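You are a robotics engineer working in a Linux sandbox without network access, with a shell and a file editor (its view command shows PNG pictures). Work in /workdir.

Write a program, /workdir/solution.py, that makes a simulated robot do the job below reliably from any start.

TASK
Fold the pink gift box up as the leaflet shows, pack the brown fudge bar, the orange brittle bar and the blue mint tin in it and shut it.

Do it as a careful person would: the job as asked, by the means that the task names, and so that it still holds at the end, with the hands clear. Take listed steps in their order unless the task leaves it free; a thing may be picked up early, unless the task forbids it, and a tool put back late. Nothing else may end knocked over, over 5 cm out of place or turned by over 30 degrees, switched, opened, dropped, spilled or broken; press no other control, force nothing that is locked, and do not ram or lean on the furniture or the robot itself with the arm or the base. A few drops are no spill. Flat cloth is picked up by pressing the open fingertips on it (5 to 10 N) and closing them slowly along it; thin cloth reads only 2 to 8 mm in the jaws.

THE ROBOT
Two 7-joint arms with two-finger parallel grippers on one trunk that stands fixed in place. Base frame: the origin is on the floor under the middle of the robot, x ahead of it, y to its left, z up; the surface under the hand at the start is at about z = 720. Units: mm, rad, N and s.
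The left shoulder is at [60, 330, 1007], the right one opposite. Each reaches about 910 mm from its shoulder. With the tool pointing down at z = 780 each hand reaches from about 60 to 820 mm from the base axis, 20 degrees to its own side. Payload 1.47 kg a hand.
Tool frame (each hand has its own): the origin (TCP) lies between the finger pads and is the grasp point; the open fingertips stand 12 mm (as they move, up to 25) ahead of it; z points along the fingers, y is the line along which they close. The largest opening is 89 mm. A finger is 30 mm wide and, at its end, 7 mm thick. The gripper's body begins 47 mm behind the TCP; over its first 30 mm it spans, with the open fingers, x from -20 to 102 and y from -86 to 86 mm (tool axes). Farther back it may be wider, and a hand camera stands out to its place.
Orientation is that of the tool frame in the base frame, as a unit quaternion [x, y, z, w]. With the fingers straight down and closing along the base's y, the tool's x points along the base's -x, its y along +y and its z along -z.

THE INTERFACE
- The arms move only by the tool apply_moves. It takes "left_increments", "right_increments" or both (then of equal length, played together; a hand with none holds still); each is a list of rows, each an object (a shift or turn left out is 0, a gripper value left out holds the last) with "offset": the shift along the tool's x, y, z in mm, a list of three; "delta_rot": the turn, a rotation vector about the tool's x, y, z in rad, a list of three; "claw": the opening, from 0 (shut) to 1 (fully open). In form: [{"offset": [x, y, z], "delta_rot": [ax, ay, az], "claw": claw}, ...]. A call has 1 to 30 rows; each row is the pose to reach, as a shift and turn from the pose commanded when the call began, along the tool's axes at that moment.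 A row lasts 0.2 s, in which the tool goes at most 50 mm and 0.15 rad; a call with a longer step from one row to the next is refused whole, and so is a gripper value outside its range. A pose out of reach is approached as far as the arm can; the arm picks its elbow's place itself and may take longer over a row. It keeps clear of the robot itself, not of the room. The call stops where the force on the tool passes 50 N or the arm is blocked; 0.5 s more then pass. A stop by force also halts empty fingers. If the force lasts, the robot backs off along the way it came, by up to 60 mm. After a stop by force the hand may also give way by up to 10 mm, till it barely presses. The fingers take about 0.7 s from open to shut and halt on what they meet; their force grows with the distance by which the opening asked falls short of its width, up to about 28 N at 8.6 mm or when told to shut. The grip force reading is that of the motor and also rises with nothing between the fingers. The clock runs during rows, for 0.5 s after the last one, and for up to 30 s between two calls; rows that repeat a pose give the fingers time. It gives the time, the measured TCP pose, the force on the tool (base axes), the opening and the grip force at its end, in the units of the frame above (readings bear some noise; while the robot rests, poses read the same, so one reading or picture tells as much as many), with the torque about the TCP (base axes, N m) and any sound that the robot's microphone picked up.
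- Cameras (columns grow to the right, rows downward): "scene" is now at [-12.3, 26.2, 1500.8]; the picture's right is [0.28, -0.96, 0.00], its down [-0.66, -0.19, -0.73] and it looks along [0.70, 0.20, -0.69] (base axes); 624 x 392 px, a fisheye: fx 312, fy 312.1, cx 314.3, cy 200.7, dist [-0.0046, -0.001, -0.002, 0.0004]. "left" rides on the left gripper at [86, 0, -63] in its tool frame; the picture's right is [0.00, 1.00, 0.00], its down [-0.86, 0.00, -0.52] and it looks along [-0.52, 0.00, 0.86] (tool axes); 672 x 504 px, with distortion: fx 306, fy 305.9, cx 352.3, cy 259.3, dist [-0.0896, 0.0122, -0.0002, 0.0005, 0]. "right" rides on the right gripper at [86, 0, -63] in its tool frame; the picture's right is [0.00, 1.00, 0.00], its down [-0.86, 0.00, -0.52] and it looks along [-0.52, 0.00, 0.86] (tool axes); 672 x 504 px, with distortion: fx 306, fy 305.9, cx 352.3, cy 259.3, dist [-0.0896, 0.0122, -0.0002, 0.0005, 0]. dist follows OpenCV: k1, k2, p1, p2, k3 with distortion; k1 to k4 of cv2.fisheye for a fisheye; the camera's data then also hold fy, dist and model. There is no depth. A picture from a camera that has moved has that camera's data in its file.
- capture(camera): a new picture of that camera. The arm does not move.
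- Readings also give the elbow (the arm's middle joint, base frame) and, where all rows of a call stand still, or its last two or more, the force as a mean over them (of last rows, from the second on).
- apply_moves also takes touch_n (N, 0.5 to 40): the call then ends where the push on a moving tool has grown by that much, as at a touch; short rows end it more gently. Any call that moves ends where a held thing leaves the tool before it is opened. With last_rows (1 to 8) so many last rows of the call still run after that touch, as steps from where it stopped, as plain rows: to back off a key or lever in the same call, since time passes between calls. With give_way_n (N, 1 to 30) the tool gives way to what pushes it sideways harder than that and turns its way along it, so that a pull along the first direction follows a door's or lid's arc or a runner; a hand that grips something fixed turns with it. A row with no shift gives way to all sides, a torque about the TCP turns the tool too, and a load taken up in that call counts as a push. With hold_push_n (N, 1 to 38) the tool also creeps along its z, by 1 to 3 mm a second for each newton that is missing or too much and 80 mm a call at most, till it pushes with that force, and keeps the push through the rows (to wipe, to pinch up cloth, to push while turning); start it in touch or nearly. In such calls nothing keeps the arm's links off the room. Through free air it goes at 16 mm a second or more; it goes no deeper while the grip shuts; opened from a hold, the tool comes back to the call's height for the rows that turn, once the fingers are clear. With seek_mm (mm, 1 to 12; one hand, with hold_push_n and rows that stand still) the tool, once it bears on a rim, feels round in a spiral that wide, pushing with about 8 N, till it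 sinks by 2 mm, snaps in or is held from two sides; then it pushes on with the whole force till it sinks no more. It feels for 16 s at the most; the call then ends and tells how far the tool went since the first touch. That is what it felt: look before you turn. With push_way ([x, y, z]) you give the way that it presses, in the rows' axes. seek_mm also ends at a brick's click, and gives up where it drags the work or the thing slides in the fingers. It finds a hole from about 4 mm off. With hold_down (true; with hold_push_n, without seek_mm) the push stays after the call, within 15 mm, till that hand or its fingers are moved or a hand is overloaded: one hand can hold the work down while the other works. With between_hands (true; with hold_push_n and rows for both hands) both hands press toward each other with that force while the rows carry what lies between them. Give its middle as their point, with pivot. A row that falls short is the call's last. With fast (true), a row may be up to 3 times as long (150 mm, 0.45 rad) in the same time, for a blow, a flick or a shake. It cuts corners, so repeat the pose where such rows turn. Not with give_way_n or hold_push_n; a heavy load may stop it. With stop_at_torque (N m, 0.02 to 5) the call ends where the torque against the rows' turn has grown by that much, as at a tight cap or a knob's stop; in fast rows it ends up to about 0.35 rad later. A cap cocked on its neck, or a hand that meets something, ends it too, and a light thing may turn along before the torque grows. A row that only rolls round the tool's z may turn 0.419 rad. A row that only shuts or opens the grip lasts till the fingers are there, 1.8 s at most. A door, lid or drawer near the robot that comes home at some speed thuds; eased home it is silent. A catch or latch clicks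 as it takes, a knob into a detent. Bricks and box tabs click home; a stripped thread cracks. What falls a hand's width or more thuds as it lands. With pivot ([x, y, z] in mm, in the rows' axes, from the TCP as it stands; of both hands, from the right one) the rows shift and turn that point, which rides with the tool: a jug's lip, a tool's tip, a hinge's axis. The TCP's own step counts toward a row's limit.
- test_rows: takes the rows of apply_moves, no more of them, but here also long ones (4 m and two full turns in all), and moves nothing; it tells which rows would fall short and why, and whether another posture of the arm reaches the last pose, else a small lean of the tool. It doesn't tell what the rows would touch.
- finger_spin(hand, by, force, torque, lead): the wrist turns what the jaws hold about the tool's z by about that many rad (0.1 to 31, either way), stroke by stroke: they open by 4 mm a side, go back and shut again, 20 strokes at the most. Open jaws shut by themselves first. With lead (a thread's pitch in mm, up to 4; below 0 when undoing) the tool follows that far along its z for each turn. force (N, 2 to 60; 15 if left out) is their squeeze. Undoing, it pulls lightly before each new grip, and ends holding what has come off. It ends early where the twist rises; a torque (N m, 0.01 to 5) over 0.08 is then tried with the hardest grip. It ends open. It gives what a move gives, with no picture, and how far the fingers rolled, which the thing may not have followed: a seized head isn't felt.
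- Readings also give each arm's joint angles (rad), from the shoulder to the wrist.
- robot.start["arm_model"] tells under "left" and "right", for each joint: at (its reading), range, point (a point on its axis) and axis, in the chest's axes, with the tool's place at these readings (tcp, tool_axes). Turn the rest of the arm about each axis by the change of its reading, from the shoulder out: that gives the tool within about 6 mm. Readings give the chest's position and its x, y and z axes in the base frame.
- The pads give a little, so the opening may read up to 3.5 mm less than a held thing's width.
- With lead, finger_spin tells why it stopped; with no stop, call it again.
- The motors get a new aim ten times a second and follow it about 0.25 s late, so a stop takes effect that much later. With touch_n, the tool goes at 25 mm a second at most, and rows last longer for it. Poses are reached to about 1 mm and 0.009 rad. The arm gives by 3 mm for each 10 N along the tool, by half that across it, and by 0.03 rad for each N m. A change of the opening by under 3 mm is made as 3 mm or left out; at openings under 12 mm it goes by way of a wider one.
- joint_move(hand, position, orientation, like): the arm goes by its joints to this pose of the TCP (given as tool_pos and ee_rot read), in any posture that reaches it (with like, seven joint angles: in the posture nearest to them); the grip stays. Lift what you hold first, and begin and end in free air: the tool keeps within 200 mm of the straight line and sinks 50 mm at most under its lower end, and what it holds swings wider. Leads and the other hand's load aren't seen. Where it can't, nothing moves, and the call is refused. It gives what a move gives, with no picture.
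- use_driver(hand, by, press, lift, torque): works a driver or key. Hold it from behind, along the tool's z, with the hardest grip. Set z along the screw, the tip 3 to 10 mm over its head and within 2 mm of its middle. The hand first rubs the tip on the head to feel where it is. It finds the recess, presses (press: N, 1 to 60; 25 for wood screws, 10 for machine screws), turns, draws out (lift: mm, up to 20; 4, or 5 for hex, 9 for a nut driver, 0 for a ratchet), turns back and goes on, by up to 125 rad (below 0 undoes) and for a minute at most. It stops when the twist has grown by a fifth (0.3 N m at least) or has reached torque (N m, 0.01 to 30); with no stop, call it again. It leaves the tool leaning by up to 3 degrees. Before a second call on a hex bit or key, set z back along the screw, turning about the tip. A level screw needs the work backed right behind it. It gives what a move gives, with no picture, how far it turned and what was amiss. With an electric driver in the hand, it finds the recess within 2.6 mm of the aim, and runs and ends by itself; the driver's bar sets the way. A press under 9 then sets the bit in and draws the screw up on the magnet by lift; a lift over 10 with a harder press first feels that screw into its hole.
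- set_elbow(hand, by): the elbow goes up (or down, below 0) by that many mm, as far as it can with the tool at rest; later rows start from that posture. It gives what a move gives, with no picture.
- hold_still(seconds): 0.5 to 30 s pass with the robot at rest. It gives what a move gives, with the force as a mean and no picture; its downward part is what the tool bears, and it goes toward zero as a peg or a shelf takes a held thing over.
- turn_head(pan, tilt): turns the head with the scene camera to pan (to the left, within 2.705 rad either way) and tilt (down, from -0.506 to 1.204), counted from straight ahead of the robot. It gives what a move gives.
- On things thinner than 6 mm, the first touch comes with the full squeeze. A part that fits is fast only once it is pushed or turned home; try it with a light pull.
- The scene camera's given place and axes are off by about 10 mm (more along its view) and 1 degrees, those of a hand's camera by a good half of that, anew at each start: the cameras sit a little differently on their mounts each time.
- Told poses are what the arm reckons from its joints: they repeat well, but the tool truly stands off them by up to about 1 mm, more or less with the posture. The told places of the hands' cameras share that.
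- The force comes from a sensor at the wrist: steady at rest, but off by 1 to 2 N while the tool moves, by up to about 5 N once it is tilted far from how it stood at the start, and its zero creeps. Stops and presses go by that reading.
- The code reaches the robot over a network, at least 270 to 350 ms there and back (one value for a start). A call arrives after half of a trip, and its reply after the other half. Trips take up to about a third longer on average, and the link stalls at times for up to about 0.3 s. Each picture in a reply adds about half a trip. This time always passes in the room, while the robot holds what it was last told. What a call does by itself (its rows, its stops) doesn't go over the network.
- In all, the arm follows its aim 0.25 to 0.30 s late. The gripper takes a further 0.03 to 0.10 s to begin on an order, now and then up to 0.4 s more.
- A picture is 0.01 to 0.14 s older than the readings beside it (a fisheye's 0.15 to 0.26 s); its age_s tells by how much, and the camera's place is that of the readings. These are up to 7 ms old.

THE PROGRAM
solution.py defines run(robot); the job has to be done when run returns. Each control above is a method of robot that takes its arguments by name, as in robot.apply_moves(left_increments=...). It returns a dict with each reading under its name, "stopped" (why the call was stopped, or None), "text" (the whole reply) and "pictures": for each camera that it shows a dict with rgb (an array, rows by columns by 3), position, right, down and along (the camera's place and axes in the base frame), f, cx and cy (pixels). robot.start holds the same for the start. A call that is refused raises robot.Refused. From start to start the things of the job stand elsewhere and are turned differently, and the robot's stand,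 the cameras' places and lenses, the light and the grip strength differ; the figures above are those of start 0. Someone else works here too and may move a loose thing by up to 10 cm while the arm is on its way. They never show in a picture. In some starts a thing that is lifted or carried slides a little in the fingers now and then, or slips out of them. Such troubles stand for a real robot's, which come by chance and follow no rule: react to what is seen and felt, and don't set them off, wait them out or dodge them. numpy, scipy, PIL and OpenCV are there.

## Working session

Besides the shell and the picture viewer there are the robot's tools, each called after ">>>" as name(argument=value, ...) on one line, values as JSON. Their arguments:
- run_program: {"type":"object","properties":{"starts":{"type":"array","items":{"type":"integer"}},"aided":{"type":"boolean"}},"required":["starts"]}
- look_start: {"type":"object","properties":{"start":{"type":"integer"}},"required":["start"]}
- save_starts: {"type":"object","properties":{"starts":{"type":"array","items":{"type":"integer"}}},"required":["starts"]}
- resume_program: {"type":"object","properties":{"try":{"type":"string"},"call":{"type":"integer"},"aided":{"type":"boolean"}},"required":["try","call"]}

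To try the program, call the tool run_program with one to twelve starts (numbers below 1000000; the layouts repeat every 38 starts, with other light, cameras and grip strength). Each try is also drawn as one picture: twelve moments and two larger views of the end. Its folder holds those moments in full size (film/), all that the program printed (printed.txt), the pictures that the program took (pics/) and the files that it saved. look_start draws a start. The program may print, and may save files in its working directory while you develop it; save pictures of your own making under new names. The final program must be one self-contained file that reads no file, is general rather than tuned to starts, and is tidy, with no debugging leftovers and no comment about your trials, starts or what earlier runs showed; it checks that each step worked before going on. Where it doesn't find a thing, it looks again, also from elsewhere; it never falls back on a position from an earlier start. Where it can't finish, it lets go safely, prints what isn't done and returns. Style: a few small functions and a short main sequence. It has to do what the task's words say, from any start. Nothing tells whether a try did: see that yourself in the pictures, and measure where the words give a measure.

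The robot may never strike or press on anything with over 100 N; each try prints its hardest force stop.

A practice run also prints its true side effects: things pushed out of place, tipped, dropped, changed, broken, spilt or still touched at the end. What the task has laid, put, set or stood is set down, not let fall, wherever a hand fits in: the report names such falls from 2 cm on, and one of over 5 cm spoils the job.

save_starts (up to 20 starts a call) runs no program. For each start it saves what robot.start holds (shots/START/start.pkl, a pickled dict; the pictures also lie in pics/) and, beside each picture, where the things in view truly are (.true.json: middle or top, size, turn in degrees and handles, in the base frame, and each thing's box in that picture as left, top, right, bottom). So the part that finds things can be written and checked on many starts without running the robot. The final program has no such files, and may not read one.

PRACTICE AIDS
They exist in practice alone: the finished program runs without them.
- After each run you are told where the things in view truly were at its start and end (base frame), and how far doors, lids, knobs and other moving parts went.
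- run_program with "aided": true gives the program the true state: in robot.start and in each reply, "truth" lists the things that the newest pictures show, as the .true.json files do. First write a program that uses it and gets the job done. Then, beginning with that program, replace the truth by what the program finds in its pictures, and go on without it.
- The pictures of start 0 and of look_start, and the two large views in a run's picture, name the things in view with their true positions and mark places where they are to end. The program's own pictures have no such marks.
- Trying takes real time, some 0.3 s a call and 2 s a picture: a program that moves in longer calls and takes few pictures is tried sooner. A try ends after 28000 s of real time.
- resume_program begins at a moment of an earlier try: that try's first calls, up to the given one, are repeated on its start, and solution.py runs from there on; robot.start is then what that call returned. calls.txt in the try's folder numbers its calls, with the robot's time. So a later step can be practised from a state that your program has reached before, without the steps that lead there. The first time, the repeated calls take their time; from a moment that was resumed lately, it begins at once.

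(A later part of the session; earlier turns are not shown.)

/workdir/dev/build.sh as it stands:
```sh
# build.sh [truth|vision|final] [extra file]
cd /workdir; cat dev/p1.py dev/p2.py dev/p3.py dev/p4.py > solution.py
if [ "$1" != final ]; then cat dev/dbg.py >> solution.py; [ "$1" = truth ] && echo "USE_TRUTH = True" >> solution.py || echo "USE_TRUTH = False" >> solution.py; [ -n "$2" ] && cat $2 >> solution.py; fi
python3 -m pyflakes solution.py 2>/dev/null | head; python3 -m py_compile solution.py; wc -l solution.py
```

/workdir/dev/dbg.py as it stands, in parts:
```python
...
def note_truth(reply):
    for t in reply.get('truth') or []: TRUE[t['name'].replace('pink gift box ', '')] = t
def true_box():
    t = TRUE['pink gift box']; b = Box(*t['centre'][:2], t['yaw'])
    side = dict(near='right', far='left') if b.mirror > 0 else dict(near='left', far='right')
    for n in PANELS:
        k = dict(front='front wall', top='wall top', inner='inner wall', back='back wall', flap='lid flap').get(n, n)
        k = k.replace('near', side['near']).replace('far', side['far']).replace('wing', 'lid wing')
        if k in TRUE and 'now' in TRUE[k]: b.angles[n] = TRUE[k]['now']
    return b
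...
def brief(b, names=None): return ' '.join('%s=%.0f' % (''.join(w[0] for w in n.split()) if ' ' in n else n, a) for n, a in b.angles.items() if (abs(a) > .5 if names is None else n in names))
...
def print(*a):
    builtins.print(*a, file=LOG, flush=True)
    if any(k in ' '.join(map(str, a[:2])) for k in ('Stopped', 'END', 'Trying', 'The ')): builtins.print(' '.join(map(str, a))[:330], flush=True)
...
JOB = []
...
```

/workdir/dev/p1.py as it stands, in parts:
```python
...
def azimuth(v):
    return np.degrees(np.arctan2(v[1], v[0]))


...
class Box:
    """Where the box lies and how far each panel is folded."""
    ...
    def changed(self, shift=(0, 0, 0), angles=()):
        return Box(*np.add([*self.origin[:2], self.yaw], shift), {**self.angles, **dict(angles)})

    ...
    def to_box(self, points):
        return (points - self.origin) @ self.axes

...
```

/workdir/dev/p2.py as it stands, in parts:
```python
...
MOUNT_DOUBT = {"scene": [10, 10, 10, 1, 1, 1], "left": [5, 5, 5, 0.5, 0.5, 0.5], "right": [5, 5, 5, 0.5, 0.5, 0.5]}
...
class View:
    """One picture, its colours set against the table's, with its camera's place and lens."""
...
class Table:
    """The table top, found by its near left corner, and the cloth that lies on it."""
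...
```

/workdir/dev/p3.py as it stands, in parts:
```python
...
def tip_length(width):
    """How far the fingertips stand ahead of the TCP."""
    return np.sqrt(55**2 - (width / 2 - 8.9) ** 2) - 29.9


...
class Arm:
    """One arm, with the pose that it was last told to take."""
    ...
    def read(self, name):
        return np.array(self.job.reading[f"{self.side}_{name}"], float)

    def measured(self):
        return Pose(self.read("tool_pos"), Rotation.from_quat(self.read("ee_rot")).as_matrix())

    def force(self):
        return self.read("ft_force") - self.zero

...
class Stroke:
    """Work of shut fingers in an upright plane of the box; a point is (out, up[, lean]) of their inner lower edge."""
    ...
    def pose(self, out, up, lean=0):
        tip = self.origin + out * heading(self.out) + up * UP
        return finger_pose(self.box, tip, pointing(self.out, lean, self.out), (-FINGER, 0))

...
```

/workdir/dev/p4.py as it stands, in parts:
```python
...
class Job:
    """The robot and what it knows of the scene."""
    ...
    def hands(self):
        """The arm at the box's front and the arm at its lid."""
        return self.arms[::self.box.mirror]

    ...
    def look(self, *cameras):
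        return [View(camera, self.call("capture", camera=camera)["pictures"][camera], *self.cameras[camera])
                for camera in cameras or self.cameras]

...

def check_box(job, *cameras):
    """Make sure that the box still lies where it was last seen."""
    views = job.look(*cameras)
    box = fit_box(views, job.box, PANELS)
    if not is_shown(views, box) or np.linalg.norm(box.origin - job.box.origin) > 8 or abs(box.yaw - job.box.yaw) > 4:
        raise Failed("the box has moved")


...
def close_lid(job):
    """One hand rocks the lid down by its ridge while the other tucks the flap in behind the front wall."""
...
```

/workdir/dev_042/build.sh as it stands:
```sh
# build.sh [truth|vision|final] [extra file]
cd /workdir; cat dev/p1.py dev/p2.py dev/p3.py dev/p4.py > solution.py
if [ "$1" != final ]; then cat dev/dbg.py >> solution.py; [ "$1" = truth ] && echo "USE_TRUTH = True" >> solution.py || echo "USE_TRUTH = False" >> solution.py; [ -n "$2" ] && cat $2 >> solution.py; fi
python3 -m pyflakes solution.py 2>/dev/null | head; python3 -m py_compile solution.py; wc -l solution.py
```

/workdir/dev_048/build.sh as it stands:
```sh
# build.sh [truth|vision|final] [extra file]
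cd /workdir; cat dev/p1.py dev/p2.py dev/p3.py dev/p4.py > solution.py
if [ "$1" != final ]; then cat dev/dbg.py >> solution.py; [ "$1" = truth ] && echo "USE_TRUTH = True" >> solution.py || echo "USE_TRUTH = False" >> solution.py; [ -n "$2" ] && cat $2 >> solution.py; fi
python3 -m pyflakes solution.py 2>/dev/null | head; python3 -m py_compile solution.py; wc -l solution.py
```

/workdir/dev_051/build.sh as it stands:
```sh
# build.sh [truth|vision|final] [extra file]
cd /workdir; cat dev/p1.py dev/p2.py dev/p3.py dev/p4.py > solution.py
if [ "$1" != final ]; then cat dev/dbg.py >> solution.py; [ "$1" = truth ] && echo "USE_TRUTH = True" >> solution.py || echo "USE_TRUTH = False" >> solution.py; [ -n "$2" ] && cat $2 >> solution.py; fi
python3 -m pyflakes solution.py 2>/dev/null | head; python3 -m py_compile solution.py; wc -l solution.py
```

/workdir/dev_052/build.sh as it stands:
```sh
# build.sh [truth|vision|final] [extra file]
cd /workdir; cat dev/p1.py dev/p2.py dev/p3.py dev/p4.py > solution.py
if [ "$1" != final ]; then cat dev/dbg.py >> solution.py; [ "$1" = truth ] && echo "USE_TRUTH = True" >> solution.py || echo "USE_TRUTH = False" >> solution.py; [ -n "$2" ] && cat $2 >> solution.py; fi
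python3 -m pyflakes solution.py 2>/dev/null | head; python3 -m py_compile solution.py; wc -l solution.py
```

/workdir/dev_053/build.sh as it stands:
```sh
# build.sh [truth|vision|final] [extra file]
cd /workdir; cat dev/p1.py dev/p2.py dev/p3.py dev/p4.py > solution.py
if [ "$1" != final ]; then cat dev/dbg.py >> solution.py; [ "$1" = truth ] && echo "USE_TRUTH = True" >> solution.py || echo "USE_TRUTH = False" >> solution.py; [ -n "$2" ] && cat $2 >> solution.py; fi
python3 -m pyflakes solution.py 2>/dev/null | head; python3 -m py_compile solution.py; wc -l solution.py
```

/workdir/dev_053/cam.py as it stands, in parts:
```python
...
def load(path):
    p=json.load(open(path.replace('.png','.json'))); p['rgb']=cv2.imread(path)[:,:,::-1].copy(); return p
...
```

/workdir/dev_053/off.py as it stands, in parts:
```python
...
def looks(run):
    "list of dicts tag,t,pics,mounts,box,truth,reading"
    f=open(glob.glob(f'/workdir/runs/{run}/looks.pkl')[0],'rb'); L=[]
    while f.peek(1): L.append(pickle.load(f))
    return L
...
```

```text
truly, at the start (base frame, mm): pink gift box middle [534.0, -152.0, 721.0], turned -158.0 degrees; brown fudge bar middle [309.0, -142.0, 728.0], turned 179.0 degrees; pink gift box inside top [535.0, -154.0, 723.0], turned -158.0 degrees; orange brittle bar middle [354.0, 132.0, 728.0], turned -30.0 degrees; blue mint tin middle [736.0, -186.0, 728.0], turned 14.0 degrees; pink gift box inner wall middle [489.0, -39.0, 721.0], turned to 0.0 degrees (shut 90.0, open 0.0); pink gift box wall top middle [498.0, -60.0, 721.0], turned to -0.0 degrees (shut 90.0, open 0.0); pink gift box right back ear middle [469.0, -260.0, 721.0], turned to 0.0 degrees (shut 90.0, open 0.0); pink gift box right lid wing middle [505.0, -325.0, 721.0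], turned to 0.0 degrees (shut 90.0, open 0.0); pink gift box front wall middle [506.0, -81.0, 721.0], turned to -0.0 degrees (shut 90.0, open 0.0); pink gift box back wall middle [563.0, -223.0, 721.0], turned to 0.0 degrees (shut 90.0, open 0.0); pink gift box right side middle [440.0, -190.0, 721.0], turned to -0.0 degrees (shut 90.0, open 0.0); pink gift box lid middle [589.0, -289.0, 721.0], turned to 0.0 degrees (shut 90.0, open 0.0); pink gift box left front ear middle [599.0, -43.0, 722.0], turned to -0.0 degrees (shut 90.0, open 0.0); pink gift box right front ear middle [412.0, -118.0, 722.0], turned to -0.0 degrees (shut 90.0, open 0.0); pink gift box lid flap middle [614.0, -351.0, 721.0], turned to 0.0 degrees (shut 90.0, open 0.0)
truly, at the end (base frame, mm): pink gift box inside top [539.0, -27.0, 723.0], turned -176.0 degrees; pink gift box back wall middle [543.0, -83.0, 741.0], turned to 86.7 degrees (shut 90.0, open 0.0); pink gift box right lid wing middle [463.0, -36.0, 747.0], turned to 92.8 degrees (shut 90.0, open 0.0); pink gift box right side middle [458.0, -31.0, 741.0], turned to 90.8 degrees (shut 90.0, open 0.0); pink gift box lid middle [539.0, -33.0, 761.0], turned to 92.8 degrees (shut 90.0, open 0.0); pink gift box wall top middle [535.0, 28.0, 761.0], turned to 80.8 degrees (shut 90.0, open 0.0); pink gift box front wall middle [535.0, 31.0, 741.0], turned to 89.3 degrees (shut 90.0, open 0.0); pink gift box lid flap middle [536.0, 19.0, 746.0], turned to 86.3 degrees (shut 90.0, open 0.0); pink gift box inner wall middle [535.0, 24.0, 742.0], turned to 98.0 degrees (shut 90.0, open 0.0)
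truly, parts that move: pink gift box inner wall turns from 90 (shut) to 0 (open) degrees: 0 at the start, 0 to 108.4 on the way, 98 at the end; pink gift box wall top turns from 90 (shut) to 0 (open) degrees: -0 at the start, -0 to 98.6 on the way, 80.8 at the end; pink gift box right back ear turns from 90 (shut) to 0 (open) degrees: 0 at the start, -72.3 to 156 on the way, 89.3 at the end; pink gift box right lid wing turns from 90 (shut) to 0 (open) degrees: 0 at the start, 0 to 157.3 on the way, 92.8 at the end; pink gift box front wall turns from 90 (shut) to 0 (open) degrees: -0 at the start, -0 to 90.8 on the way, 89.3 at the end; pink gift box back wall turns from 90 (shut) to 0 (open) degrees: 0 at the start, -0.3 to 91 on the way, 86.7 at the end; pink gift box right side turns from 90 (shut) to 0 (open) degrees: -0 at the start, -0 to 158.5 on the way, 90.8 at the end; pink gift box lid turns from 90 (shut) to 0 (open) degrees: 0 at the start, 0 to 92.8 on the way, 92.8 at the end
The box is folded, packed and shut.

start 83: the program ran to its end; ended at 1209 s after 561 calls; force stops 0; side effects: none; picture: runs/057_start83/film.png
truly, at the start (base frame, mm): pink gift box middle [588.0, -177.0, 721.0], turned -20.0 degrees; brown fudge bar middle [539.0, 102.0, 728.0], turned -35.0 degrees; pink gift box inside top [588.0, -175.0, 723.0], turned -20.0 degrees; orange brittle bar middle [429.0, -113.0, 728.0], turned -99.0 degrees; blue mint tin middle [828.0, -302.0, 728.0], turned 103.0 degrees; pink gift box left front ear middle [467.0, -215.0, 721.0], turned to -0.0 degrees (shut 90.0, open 0.0); pink gift box left side middle [493.0, -142.0, 721.0], turned to -0.0 degrees (shut 90.0, open 0.0); pink gift box inner wall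 middle [546.0, -291.0, 721.0], turned to 0.0 degrees (shut 90.0, open 0.0); pink gift box wall top middle [554.0, -270.0, 721.0], turned to -0.0 degrees (shut 90.0, open 0.0); pink gift box front wall middle [562.0, -248.0, 721.0], turned to -0.0 degrees (shut 90.0, open 0.0); pink gift box left back ear middle [519.0, -71.0, 721.0], turned to 0.0 degrees (shut 90.0, open 0.0); pink gift box left lid wing middle [553.0, -5.0, 721.0], turned to 0.0 degrees (shut 90.0, open 0.0); pink gift box lid flap middle [660.0, 25.0, 721.0], turned to 0.0 degrees (shut 90.0, open 0.0); pink gift box lid middle [638.0, -38.0, 721.0], turned to 0.0 degrees (shut 90.0, open 0.0); pink gift box back wall middle [614.0, -105.0, 721.0], turned to 0.0 degrees (shut 90.0, open 0.0); pink gift box right front ear middle [656.0, -284.0, 721.0], turned to -0.0 degrees (shut 90.0, open 0.0)
truly, at the end (base frame, mm): pink gift box inside top [548.0, 21.0, 723.0], turned -1.0 degrees; pink gift box back wall middle [549.0, 77.0, 741.0], turned to 86.7 degrees (shut 90.0, open 0.0); pink gift box left lid wing middle [472.0, 24.0, 747.0], turned to 93.4 degrees (shut 90.0, open 0.0); pink gift box wall top middle [548.0, -35.0, 761.0], turned to 80.8 degrees (shut 90.0, open 0.0); pink gift box left side middle [467.0, 20.0, 741.0], turned to 90.9 degrees (shut 90.0, open 0.0); pink gift box lid middle [548.0, 26.0, 761.0], turned to 92.5 degrees (shut 90.0, open 0.0); pink gift box front wall middle [548.0, -38.0, 741.0], turned to 89.3 degrees (shut 90.0, open 0.0); pink gift box lid flap middle [548.0, -26.0, 747.0], turned to 86.6 degrees (shut 90.0, open 0.0); pink gift box inner wall middle [548.0, -31.0, 742.0], turned to 98.0 degrees (shut 90.0, open 0.0)
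truly, parts that move: pink gift box left front ear turns from 90 (shut) to 0 (open) degrees: -0 at the start, -74.5 to 153.3 on the way, 89.5 at the end; pink gift box left side turns from 90 (shut) to 0 (open) degrees: -0 at the start, -0 to 159.2 on the way, 90.9 at the end; pink gift box inner wall turns from 90 (shut) to 0 (open) degrees: 0 at the start, 0 to 108.8 on the way, 98 at the end; pink gift box wall top turns from 90 (shut) to 0 (open) degrees: -0 at the start, -0 to 98.6 on the way, 80.8 at the end; pink gift box front wall turns from 90 (shut) to 0 (open) degrees: -0 at the start, -0 to 90.8 on the way, 89.3 at the end; pink gift box left back ear turns from 90 (shut) to 0 (open) degrees: 0 at the start, -74.5 to 154.1 on the way, 89.3 at the end; pink gift box left lid wing turns from 90 (shut) to 0 (open) degrees: 0 at the start, 0 to 158 on the way, 93.4 at the end; pink gift box lid flap turns from 90 (shut) to 0 (open) degrees: 0 at the start, 0 to 114.8 on the way, 86.6 at the end
Trying again to lay the blank ready: the fudge bar is not under the hand
The box is folded, packed and shut.

start 84: the program ran to its end; ended at 1058 s after 503 calls; force stops 0; side effects: none; picture: runs/057_start84/film.png
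truly, at the start (base frame, mm): pink gift box middle [586.0, -113.0, 721.0], turned 176.0 degrees; brown fudge bar middle [752.0, -69.0, 728.0], turned -85.0 degrees; pink gift box inside top [586.0, -114.0, 723.0], turned 176.0 degrees; orange brittle bar middle [379.0, -127.0, 728.0], turned -49.0 degrees; blue mint tin middle [739.0, -198.0, 728.0], turned 13.0 degrees; pink gift box right lid wing middle [486.0, -257.0, 721.0], turned to 0.0 degrees (shut 90.0, open 0.0); pink gift box inner wall middle [593.0, 9.0, 721.0], turned to 0.0 degrees (shut 90.0, open 0.0); pink gift box wall top middle [592.0, -14.0, 721.0], turned to -0.0 degrees (shut 90.0, open 0.0); pink gift box right front ear middle [490.0, -29.0, 721.0], turned to -0.0 degrees (shut 90.0, open 0.0); pink gift box front wall middle [590.0, -37.0, 721.0], turned to -0.0 degrees (shut 90.0, open 0.0); pink gift box right back ear middle [480.0, -182.0, 721.0], turned to 0.0 degrees (shut 90.0, open 0.0); pink gift box lid flap middle [572.0, -326.0, 721.0], turned to 0.0 degrees (shut 90.0, open 0.0); pink gift box lid middle [577.0, -260.0, 721.0], turned to 0.0 degrees (shut 90.0, open 0.0); pink gift box right side middle [485.0, -107.0, 721.0], turned to -0.0 degrees (shut 90.0, open 0.0); pink gift box back wall middle [581.0, -189.0, 721.0], turned to 0.0 degrees (shut 90.0, open 0.0); pink gift box left front ear middle [691.0, -42.0, 721.0], turned to -0.0 degrees (shut 90.0, open 0.0)
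truly, at the end (base frame, mm): pink gift box inside top [546.0, -23.0, 723.0], turned 175.0 degrees; pink gift box back wall middle [542.0, -79.0, 741.0], turned to 86.8 degrees (shut 90.0, open 0.0); pink gift box right lid wing middle [470.0, -20.0, 746.0], turned to 92.8 degrees (shut 90.0, open 0.0); pink gift box wall top middle [551.0, 32.0, 761.0], turned to 80.8 degrees (shut 90.0, open 0.0); pink gift box lid middle [546.0, -28.0, 760.0], turned to 93.6 degrees (shut 90.0, open 0.0); pink gift box right side middle [465.0, -15.0, 741.0], turned to 90.8 degrees (shut 90.0, open 0.0); pink gift box front wall middle [551.0, 35.0, 741.0], turned to 89.3 degrees (shut 90.0, open 0.0); pink gift box inner wall middle [550.0, 28.0, 742.0], turned to 98.1 degrees (shut 90.0, open 0.0); pink gift box lid flap middle [550.0, 24.0, 745.0], turned to 85.7 degrees (shut 90.0, open 0.0)
truly, parts that move: pink gift box right lid wing turns from 90 (shut) to 0 (open) degrees: 0 at the start, 0 to 157.8 on the way, 92.8 at the end; pink gift box inner wall turns from 90 (shut) to 0 (open) degrees: 0 at the start, 0 to 108.5 on the way, 98.1 at the end; pink gift box wall top turns from 90 (shut) to 0 (open) degrees: -0 at the start, -0 to 98.6 on the way, 80.8 at the end; pink gift box right front ear turns from 90 (shut) to 0 (open) degrees: -0 at the start, -72.5 to 152.7 on the way, 89.5 at the end; pink gift box front wall turns from 90 (shut) to 0 (open) degrees: -0 at the start, -0 to 90.8 on the way, 89.3 at the end; pink gift box right back ear turns from 90 (shut) to 0 (open) degrees: 0 at the start, -72.5 to 154 on the way, 89.3 at the end; pink gift box lid flap turns from 90 (shut) to 0 (open) degrees: 0 at the start, 0 to 113.9 on the way, 85.7 at the end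; pink gift box lid turns from 90 (shut) to 0 (open) degrees: 0 at the start, 0 to 93.6 on the way, 93.6 at the end
The box is folded, packed and shut.

start 85: the program ran to its end; ended at 1068 s after 487 calls; force stops 0; side effects: none; picture: runs/057_start85/film.png
truly, at the start (base frame, mm): pink gift box middle [500.0, 13.0, 721.0], turned -45.0 degrees; brown fudge bar middle [540.0, -174.0, 728.0], turned 5.0 degrees; pink gift box inside top [501.0, 15.0, 723.0], turned -45.0 degrees; orange brittle bar middle [380.0, -190.0, 728.0], turned -156.0 degrees; blue mint tin middle [710.0, -198.0, 728.0], turned 148.0 degrees; pink gift box back wall middle [555.0, 67.0, 721.0], turned to 0.0 degrees (shut 90.0, open 0.0); pink gift box left back ear middle [483.0, 138.0, 721.0], turned to 0.0 degrees (shut 90.0, open 0.0); pink gift box left side middle [429.0, 86.0, 721.0], turned to -0.0 degrees (shut 90.0, open 0.0); pink gift box lid middle [605.0, 117.0, 721.0], turned to 0.0 degrees (shut 90.0, open 0.0); pink gift box left lid wing middle [543.0, 183.0, 721.0], turned to 0.0 degrees (shut 90.0, open 0.0); pink gift box front wall middle [446.0, -40.0, 721.0], turned to -0.0 degrees (shut 90.0, open 0.0); pink gift box left front ear middle [374.0, 31.0, 721.0], turned to -0.0 degrees (shut 90.0, open 0.0); pink gift box inner wall middle [414.0, -72.0, 721.0], turned to 0.0 degrees (shut 90.0, open 0.0); pink gift box wall top middle [430.0, -56.0, 721.0], turned to -0.0 degrees (shut 90.0, open 0.0); pink gift box right back ear middle [625.0, -5.0, 721.0], turned to 0.0 degrees (shut 90.0, open 0.0); pink gift box right side middle [571.0, -59.0, 721.0], turned to -0.0 degrees (shut 90.0, open 0.0)
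truly, at the end (base frame, mm): pink gift box inside top [547.0, 25.0, 723.0], turned -1.0 degrees; pink gift box back wall middle [548.0, 81.0, 741.0], turned to 86.7 degrees (shut 90.0, open 0.0); pink gift box left lid wing middle [471.0, 29.0, 747.0], turned to 93.3 degrees (shut 90.0, open 0.0); pink gift box left side middle [466.0, 24.0, 741.0], turned to 90.6 degrees (shut 90.0, open 0.0); pink gift box wall top middle [546.0, -31.0, 761.0], turned to 80.4 degrees (shut 90.0, open 0.0); pink gift box lid middle [547.0, 30.0, 761.0], turned to 93.1 degrees (shut 90.0, open 0.0); pink gift box front wall middle [546.0, -34.0, 741.0], turned to 89.3 degrees (shut 90.0, open 0.0); pink gift box inner wall middle [546.0, -27.0, 742.0], turned to 98.4 degrees (shut 90.0, open 0.0); pink gift box lid flap middle [546.0, -22.0, 746.0], turned to 86.1 degrees (shut 90.0, open 0.0)
truly, parts that move: pink gift box back wall turns from 90 (shut) to 0 (open) degrees: 0 at the start, -0.3 to 91 on the way, 86.7 at the end; pink gift box left back ear turns from 90 (shut) to 0 (open) degrees: 0 at the start, -71.9 to 153.1 on the way, 89.3 at the end; pink gift box left side turns from 90 (shut) to 0 (open) degrees: -0 at the start, -0 to 158.4 on the way, 90.6 at the end; pink gift box lid turns from 90 (shut) to 0 (open) degrees: 0 at the start, 0 to 93.1 on the way, 93.1 at the end; pink gift box left lid wing turns from 90 (shut) to 0 (open) degrees: 0 at the start, 0 to 158 on the way, 93.3 at the end; pink gift box front wall turns from 90 (shut) to 0 (open) degrees: -0 at the start, -0 to 90.8 on the way, 89.3 at the end; pink gift box left front ear turns from 90 (shut) to 0 (open) degrees: -0 at the start, -71.9 to 153.8 on the way, 89.5 at the end; pink gift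 box inner wall turns from 90 (shut) to 0 (open) degrees: 0 at the start, 0 to 107.8 on the way, 98.4 at the end
The box is folded, packed and shut.

start 86: the program ran to its end; ended at 1192 s after 536 calls; force stops 0; side effects: none; picture: runs/057_start86/film.png
truly, at the start (base frame, mm): pink gift box middle [486.0, -234.0, 721.0], turned 120.0 degrees; brown fudge bar middle [619.0, -64.0, 728.0], turned 44.0 degrees; pink gift box inside top [485.0, -235.0, 723.0], turned 120.0 degrees; orange brittle bar middle [370.0, 9.0, 728.0], turned 119.0 degrees; blue mint tin middle [732.0, -433.0, 728.0], turned 131.0 degrees; pink gift box left back ear middle [471.0, -359.0, 721.0], turned to 0.0 degrees (shut 90.0, open 0.0); pink gift box left lid wing middle [402.0, -387.0, 721.0], turned to 0.0 degrees (shut 90.0, open 0.0); pink gift box left side middle [536.0, -322.0, 721.0], turned to -0.0 degrees (shut 90.0, open 0.0); pink gift box back wall middle [420.0, -272.0, 721.0], turned to 0.0 degrees (shut 90.0, open 0.0); pink gift box lid middle [358.0, -307.0, 721.0], turned to 0.0 degrees (shut 90.0, open 0.0); pink gift box right front ear middle [503.0, -108.0, 721.0], turned to -0.0 degrees (shut 90.0, open 0.0); pink gift box left front ear middle [603.0, -283.0, 721.0], turned to -0.0 degrees (shut 90.0, open 0.0); pink gift box lid flap middle [301.0, -340.0, 721.0], turned to 0.0 degrees (shut 90.0, open 0.0); pink gift box front wall middle [552.0, -196.0, 721.0], turned to -0.0 degrees (shut 90.0, open 0.0); pink gift box right side middle [436.0, -146.0, 721.0], turned to -0.0 degrees (shut 90.0, open 0.0); pink gift box right back ear middle [370.0, -184.0, 721.0], turned to 0.0 degrees (shut 90.0, open 0.0)
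truly, at the end (base frame, mm): pink gift box inside top [526.0, -25.0, 723.0], turned -178.0 degrees; pink gift box back wall middle [528.0, -81.0, 741.0], turned to 86.7 degrees (shut 90.0, open 0.0); pink gift box right lid wing middle [450.0, -30.0, 747.0], turned to 94.4 degrees (shut 90.0, open 0.0); pink gift box lid middle [526.0, -30.0, 761.0], turned to 92.7 degrees (shut 90.0, open 0.0); pink gift box wall top middle [524.0, 30.0, 761.0], turned to 80.8 degrees (shut 90.0, open 0.0); pink gift box right side middle [445.0, -26.0, 741.0], turned to 90.9 degrees (shut 90.0, open 0.0); pink gift box front wall middle [524.0, 34.0, 741.0], turned to 89.3 degrees (shut 90.0, open 0.0); pink gift box lid flap middle [525.0, 22.0, 746.0], turned to 86.4 degrees (shut 90.0, open 0.0); pink gift box inner wall middle [524.0, 26.0, 742.0], turned to 98.0 degrees (shut 90.0, open 0.0)
truly, parts that move: pink gift box left back ear turns from 90 (shut) to 0 (open) degrees: 0 at the start, -77.4 to 151.9 on the way, 89.3 at the end; pink gift box left lid wing turns from 90 (shut) to 0 (open) degrees: 0 at the start, 0 to 169.7 on the way, 100.4 at the end; pink gift box left side turns from 90 (shut) to 0 (open) degrees: -0 at the start, -0 to 160.1 on the way, 90.7 at the end; pink gift box back wall turns from 90 (shut) to 0 (open) degrees: 0 at the start, -0.3 to 91 on the way, 86.7 at the end; pink gift box lid turns from 90 (shut) to 0 (open) degrees: 0 at the start, 0 to 92.7 on the way, 92.7 at the end; pink gift box right front ear turns from 90 (shut) to 0 (open) degrees: -0 at the start, -73.2 to 153.3 on the way, 89.5 at the end; pink gift box left front ear turns from 90 (shut) to 0 (open) degrees: -0 at the start, -77.5 to 152.3 on the way, 89.5 at the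 end; pink gift box lid flap turns from 90 (shut) to 0 (open) degrees: 0 at the start, 0 to 115 on the way, 86.4 at the end
The box is folded, packed and shut.

start 87: the program ran to its end; ended at 1109 s after 508 calls; force stops 0; side effects: none; picture: runs/057_start87/film.png
truly, at the start (base frame, mm): pink gift box middle [546.0, -45.0, 721.0], turned -70.0 degrees; brown fudge bar middle [334.0, 90.0, 728.0], turned -5.0 degrees; pink gift box inside top [548.0, -44.0, 723.0], turned -70.0 degrees; orange brittle bar middle [478.0, -265.0, 728.0], turned -134.0 degrees; blue mint tin middle [780.0, -295.0, 728.0], turned -140.0 degrees; pink gift box left lid wing middle [656.0, 92.0, 721.0], turned to 0.0 degrees (shut 90.0, open 0.0); pink gift box left back ear middle [583.0, 76.0, 721.0], turned to 0.0 degrees (shut 90.0, open 0.0); pink gift box lid middle [685.0, 5.0, 721.0], turned to 0.0 degrees (shut 90.0, open 0.0); pink gift box lid flap middle [747.0, 28.0, 721.0], turned to 0.0 degrees (shut 90.0, open 0.0); pink gift box right front ear middle [508.0, -166.0, 721.0], turned to -0.0 degrees (shut 90.0, open 0.0); pink gift box left side middle [512.0, 51.0, 721.0], turned to -0.0 degrees (shut 90.0, open 0.0); pink gift box back wall middle [618.0, -19.0, 721.0], turned to 0.0 degrees (shut 90.0, open 0.0); pink gift box inner wall middle [432.0, -86.0, 721.0], turned to 0.0 degrees (shut 90.0, open 0.0); pink gift box wall top middle [453.0, -78.0, 721.0], turned to -0.0 degrees (shut 90.0, open 0.0); pink gift box front wall middle [475.0, -70.0, 721.0], turned to -0.0 degrees (shut 90.0, open 0.0); pink gift box right side middle [581.0, -140.0, 721.0], turned to -0.0 degrees (shut 90.0, open 0.0)
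truly, at the end (base frame, mm): pink gift box back wall middle [548.0, 78.0, 741.0], turned to 86.7 degrees (shut 90.0, open 0.0); pink gift box left lid wing middle [473.0, 24.0, 747.0], turned to 95.7 degrees (shut 90.0, open 0.0); pink gift box wall top middle [549.0, -33.0, 761.0], turned to 80.8 degrees (shut 90.0, open 0.0); pink gift box left side middle [467.0, 19.0, 741.0], turned to 90.7 degrees (shut 90.0, open 0.0); pink gift box lid middle [549.0, 27.0, 761.0], turned to 92.7 degrees (shut 90.0, open 0.0); pink gift box front wall middle [549.0, -37.0, 741.0], turned to 89.3 degrees (shut 90.0, open 0.0); pink gift box lid flap middle [549.0, -25.0, 746.0], turned to 86.4 degrees (shut 90.0, open 0.0); pink gift box inner wall middle [549.0, -29.0, 742.0], turned to 98.0 degrees (shut 90.0, open 0.0)
truly, parts that move: pink gift box left lid wing turns from 90 (shut) to 0 (open) degrees: 0 at the start, 0 to 161.4 on the way, 95.7 at the end; pink gift box left back ear turns from 90 (shut) to 0 (open) degrees: 0 at the start, -72.3 to 155.9 on the way, 89.3 at the end; pink gift box lid turns from 90 (shut) to 0 (open) degrees: 0 at the start, 0 to 92.7 on the way, 92.7 at the end; pink gift box lid flap turns from 90 (shut) to 0 (open) degrees: 0 at the start, 0 to 114.7 on the way, 86.4 at the end; pink gift box right front ear turns from 90 (shut) to 0 (open) degrees: -0 at the start, -77.2 to 151.4 on the way, 89.5 at the end; pink gift box left side turns from 90 (shut) to 0 (open) degrees: -0 at the start, -0 to 158.5 on the way, 90.7 at the end; pink gift box back wall turns from 90 (shut) to 0 (open) degrees: 0 at the start, -0.3 to 90.9 on the way, 86.7 at the end; pink gift box inner wall turns from 90 (shut) to 0 (open) degrees: 0 at the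 start, 0 to 108.7 on the way, 98 at the end
The box is folded, packed and shut.
```

View /workdir/runs/057_start79/film.png

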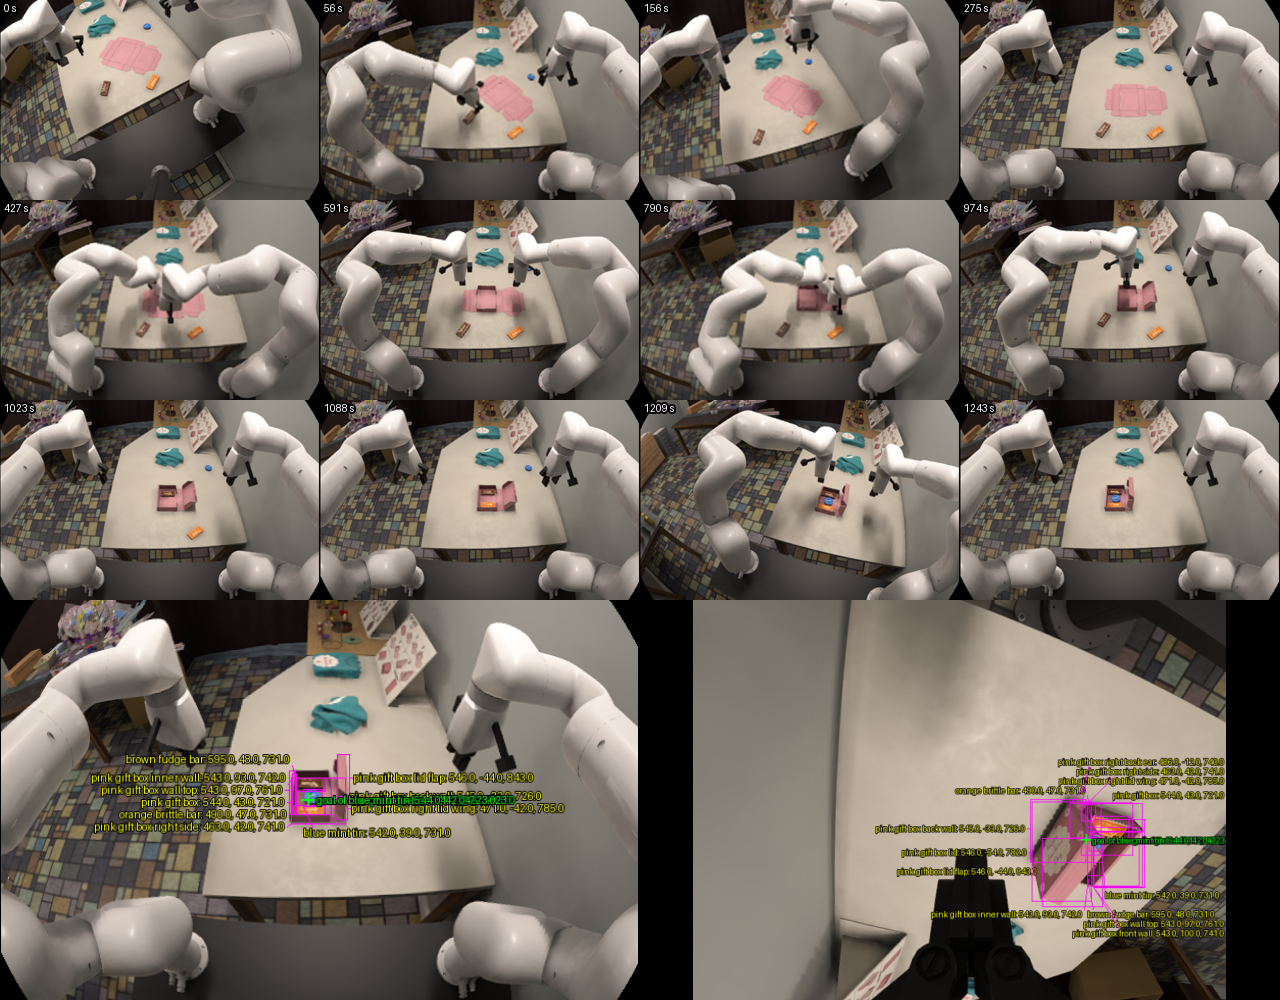

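```bash
cd /workdir && cp -r dev dev_057; tail -60 runs/057_start79/calls.txt | awk '{printf "%s:%s:%s ", $1,$2,$4}'; ls runs/057_start79/pics | grep png | tail -18
```

```text
527:1130.1:joint_move 528:1130.5:capture 529:1132.0:apply_moves 530:1137.0:apply_moves 531:1138.5:apply_moves 532:1140.2:apply_moves 533:1143.4:joint_move 534:1146.0:joint_move 535:1148.3:apply_moves 536:1148.6:capture 537:1149.0:capture 538:1149.5:capture 539:1152.1:joint_move 540:1154.8:joint_move 541:1155.1:capture 542:1157.4:apply_moves 543:1158.8:apply_moves 544:1160.9:apply_moves 545:1162.8:apply_moves 546:1164.3:apply_moves 547:1166.0:apply_moves 548:1167.7:apply_moves 549:1170.3:apply_moves 550:1172.0:apply_moves 551:1174.4:apply_moves 552:1176.1:apply_moves 553:1177.7:apply_moves 554:1179.8:apply_moves 555:1182.2:apply_moves 556:1185.5:apply_moves 557:1187.2:apply_moves 558:1188.3:apply_moves 559:1189.8:apply_moves 560:1191.2:apply_moves 561:1193.1:apply_moves 562:1195.1:apply_moves 563:1196.8:apply_moves 564:1198.5:apply_moves 565:1201.1:apply_moves 566:1202.8:apply_moves 567:1204.1:apply_moves 568:1206.3:joint_move 569:1207.4:apply_moves 570:1209.0:joint_move 571:1209.4:capture 572:1209.8:capture 573:1210.3:capture 574:1213.5:joint_move 575:1215.7:joint_move 576:1217.2:turn_head 577:1217.5:capture 578:1218.0:capture 579:1218.5:capture 580:1223.1:joint_move 581:1230.0:joint_move 582:1230.3:capture 583:1230.8:capture 584:1231.3:capture 585:1236.0:joint_move 586:1242.8:joint_move 558_left.png
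559_right.png
562_right.png
565_right.png
571_right.png
579_scene.png
580_left.png
581_right.png
584_left.png
614_scene.png
615_left.png
616_right.png
620_scene.png
621_left.png
622_right.png
625_scene.png
626_left.png
627_right.png
```

```bash
cd /workdir && python3 - <<'E'
import cv2,numpy as np
ims=[cv2.imread(f'runs/057_start79/pics/{n}.png') for n in ('580_left','584_left','615_left','616_right','626_left','627_right')]
ims=[cv2.resize(i,None,fx=.75,fy=.75,interpolation=cv2.INTER_AREA) for i in ims]
cv2.imwrite('pics/m.png',np.vstack([np.hstack(ims[:3]),np.hstack(ims[3:])]))
E
cat runs/057_start79/pics/584_left.json; for r in runs/053_start*; do grep -A4 "close_lid/press/push" $r/trace.txt | tail -5 | sed -n '1p;3,5p' | sed 's/.*[lr] \[/[/; s/ w0.*//' | tr '\n' ' '; echo; done
```

```text
{"position": [543.6, 179.1, 913.5], "right": [1.0, 0.0029, 0.0001], "down": [0.0013, -0.4846, 0.8747], "along": [0.0026, -0.8747, -0.4846], "f": 306.0, "cx": 352.3, "cy": 259.3, "fy": 305.9, "dist": [-0.0896, 0.0122, -0.0002, 0.0005, 0], "model": "radial", "age_s": 0.099}[ -1.5 -46.2  47.5] F[ 4.8 -2.2 12.7] [ -0.7 120.4  55.6] F[ 0.1  0.6 -0.1] [-1.  52.  57.6] F[-0.2  2.3  2.3] [-0.8 42.1 55.4] F[-0.1  5.   1. ] 
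[ -0.9 -45.8  47.4] F[ 4.2 -1.6 11.8] [  0.3 119.4  56.6] F[0.  0.3 0.4] [-0.8 51.7 57.6] F[-1.1  2.1  3.1] [-0.2 42.  56.1] F[0.2 4.3 1.8] 
[ -1.4 -46.2  45.8] F[ 4.3 -1.9 12.8] [ -0.3 119.8  56.1] F[ 0.  -0.3 -0.2] [-0.7 51.9 57.1] F[-0.6  1.8  2.7] [-0.4 41.6 55.7] F[1.1 4.9 2.1] 
[ -0.9 -46.   46.7] F[ 4.7 -1.8 13.1] [ -0.4 120.6  55.3] F[ 0.5  0.1 -0.4] [-0.7 52.5 57. ] F[-1.1  2.2  2.4] [-0.5 42.8 54.4] F[0.4 5.2 1.7] 
[ -0.8 -46.   46.8] F[ 4.5 -2.1 13. ] [ -0.6 119.3  57.5] F[ 0.2  0.1 -0.3] [-1.5 52.2 58.5] F[-1.3  1.9  2.4] [-0.3 42.  56.5] F[-0.4  4.9  1.4] 
[ -1.6 -46.8  47.3] F[ 3.3 -1.2 11.6] [ -0.9 120.1  56.5] F[ 0.3  0.2 -0.3] [-0.6 52.  56.5] F[-0.1  1.6  1.8] [-0.9 43.7 55.3] F[0.3 6.1 1.3] 
[ -1.9 -47.   47.6] F[ 4.8 -2.1 12.4] [ -0.1 119.5  56.5] F[-0.3  0.6  0.2] [-1.4 52.  57.8] F[0.3 2.5 3.3] [-1.4 41.6 55.9] F[-0.6  4.7  2. ] 
[ -0.7 -45.8  47.4] F[ 4.3 -1.5 11.1] [  1.3 119.4  55.7] F[ 0.2 -0.1  0.2] [ 1.  51.6 56.8] F[0.1 1.9 3.1] [ 1.6 41.8 55.4] F[0.8 5.6 2.1] 
[ -1.  -45.5  46.9] F[ 4.1 -1.9 12.8] [ -0.5 120.   56.7] F[0.7 0.3 0. ] [-0.5 51.8 58.3] F[0.9 1.6 2.4] [-0.7 41.5 57.4] F[0.5 3.9 1.2] 
[ -0.9 -46.2  47.4] F[ 5.  -2.4 13.8] [ -0.7 120.5  55.6] F[-0.1 -0.5 -0.4] [-0.9 52.7 56.6] F[0.  1.5 3. ] [-0.7 41.2 55.5] F[-0.   3.9  1.2] 
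[ -1.4 -46.9  45.9] F[ 4.5 -2.6 12.2] [ -0.5 120.5  56.3] F[-0.3 -0.  -0.2] [-0.8 52.7 56.7] F[-0.8  1.6  1.5] [-0.6 43.2 55.6] F[-0.3  5.2  1.9] 
[ -1.5 -47.5  46.6] F[ 3.6 -1.4 10.6] [  0.1 120.4  56.5] F[-0.3 -0.7  0.5] [ 0.4 52.5 56.7] F[-1.9  1.8  2.3] [ 0.4 42.6 55.9] F[-0.   4.6  2.4] 
```

View /workdir/pics/m.png

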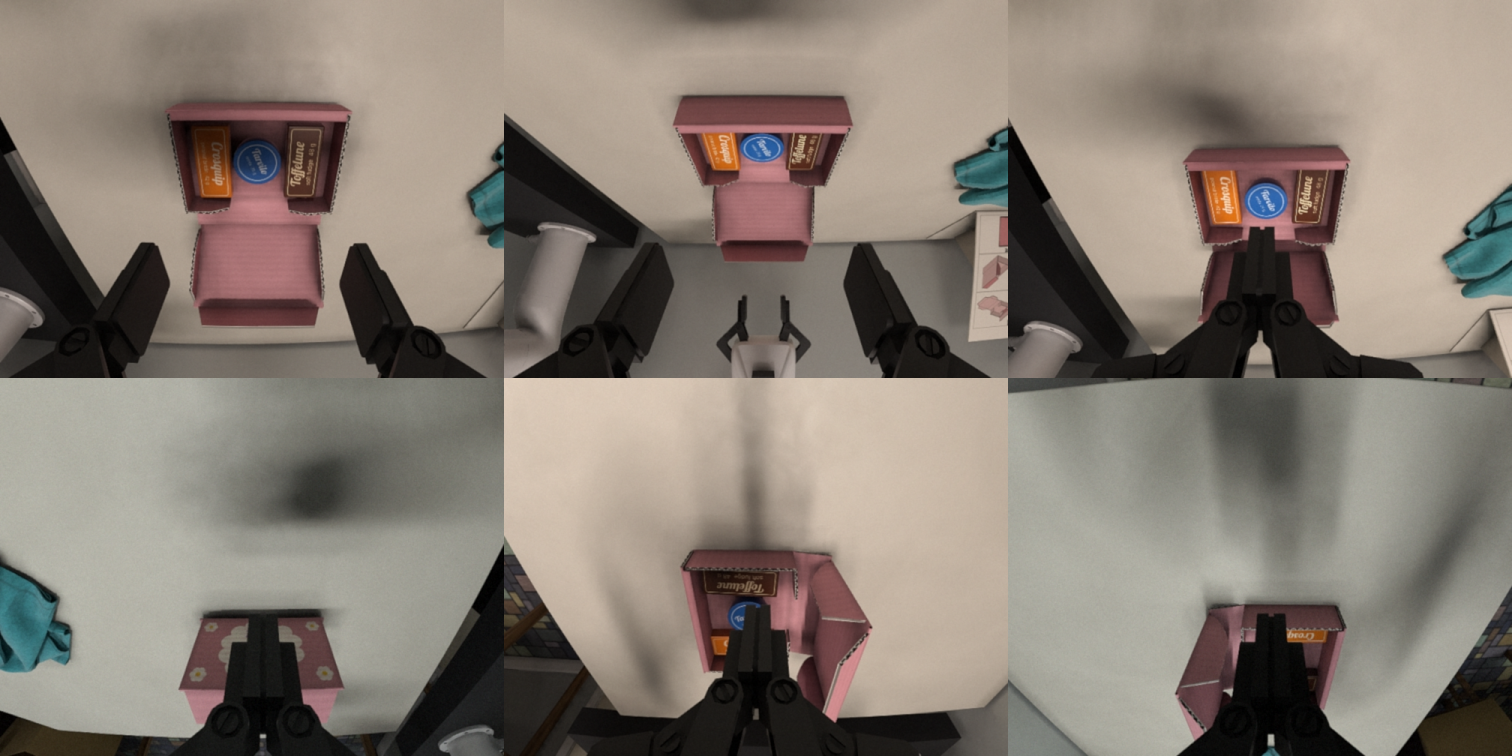

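```bash
cd /workdir && cat > dev/res2.py <<'E'
# harness for resuming an unaided try (no looks.pkl): SHOT = a saved start of the same layout
def r_init(job, robot):
    st = pickle.load(open('/workdir/shots/%d/start.pkl' % SHOT, 'rb'))
    job.robot, job.reading = robot, {**st, **robot.start}
    job.arms = [Arm(job, side) for side in ('left', 'right')]
    job.table = Table(View('scene', st['pictures']['scene'], np.zeros(6)))
    job.cameras, job.box = dict.fromkeys(MOUNT_DOUBT, (np.zeros(6), None)), Box(0, 0, 0); JOB.append(job)
    for a in job.arms: a.width = None
    note_truth(robot.start)
Job.__init__ = r_init
def say(job, *a):
    job.look('left', 'right'); t = true_box(); builtins.print('%4.0f' % job.reading['clock'], *a, job.box.to_box(t.origin)[:2], t.yaw, brief(t, SHOW), flush=True)
SHOW = ('back', 'lid', 'flap', 'near wing', 'far wing', 'near back ear', 'far back ear')
def tell(arm):
    p = arm.measured(); return '%s %s F%s' % (arm.side[0], arm.job.box.to_box(p.position + p.axes @ [-15, 0, tip_length(arm.read('width'))]), arm.force() @ arm.job.box.axes)
def only(step):
    global run
    def run(robot):
        try: step(Job(robot))
        except Exception: builtins.print(traceback.format_exc()[-600:])
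E
cat > dev/x.py <<'E'
SHOT=3; exec(open('/workdir/dev/res2.py').read())
def step(job):
    job.look(); t = true_box()
    job.box = t; fore, aft = job.hands()
    yaw = azimuth(aft.aim.axes[:, 0] - fore.aim.axes[:, 0]) - 90
    b = Box(*t.origin[:2], yaw, t.angles)
    d = [(a.aim.position - Stroke(a, b, (0, 0), o).pose(*p).position)[:2] for a, o, p in ((fore, 270, (75, 48.5, 30)), (aft, 90, (195, 58, 10)))]
    job.box = b.changed((*np.mean(d, 0), 0)); builtins.print(d, 'err', t.to_box(job.box.origin), yaw, t.yaw, brief(t))
    globals()['check_box'] = lambda *a: None
    C = Job.call; n = [541]
    def call(job, name, **kw):
        r = C(job, name, **kw)
        if name == 'apply_moves':
            n[0] += 1
            if 546 <= n[0] <= 556: say(job, n[0], tell(fore), tell(aft))
        return r
    Job.call = call
    close_lid(job); say(job, 'end')
only(step)
E
bash dev/build.sh vision dev/x.py
```

```text
1742 solution.py
```

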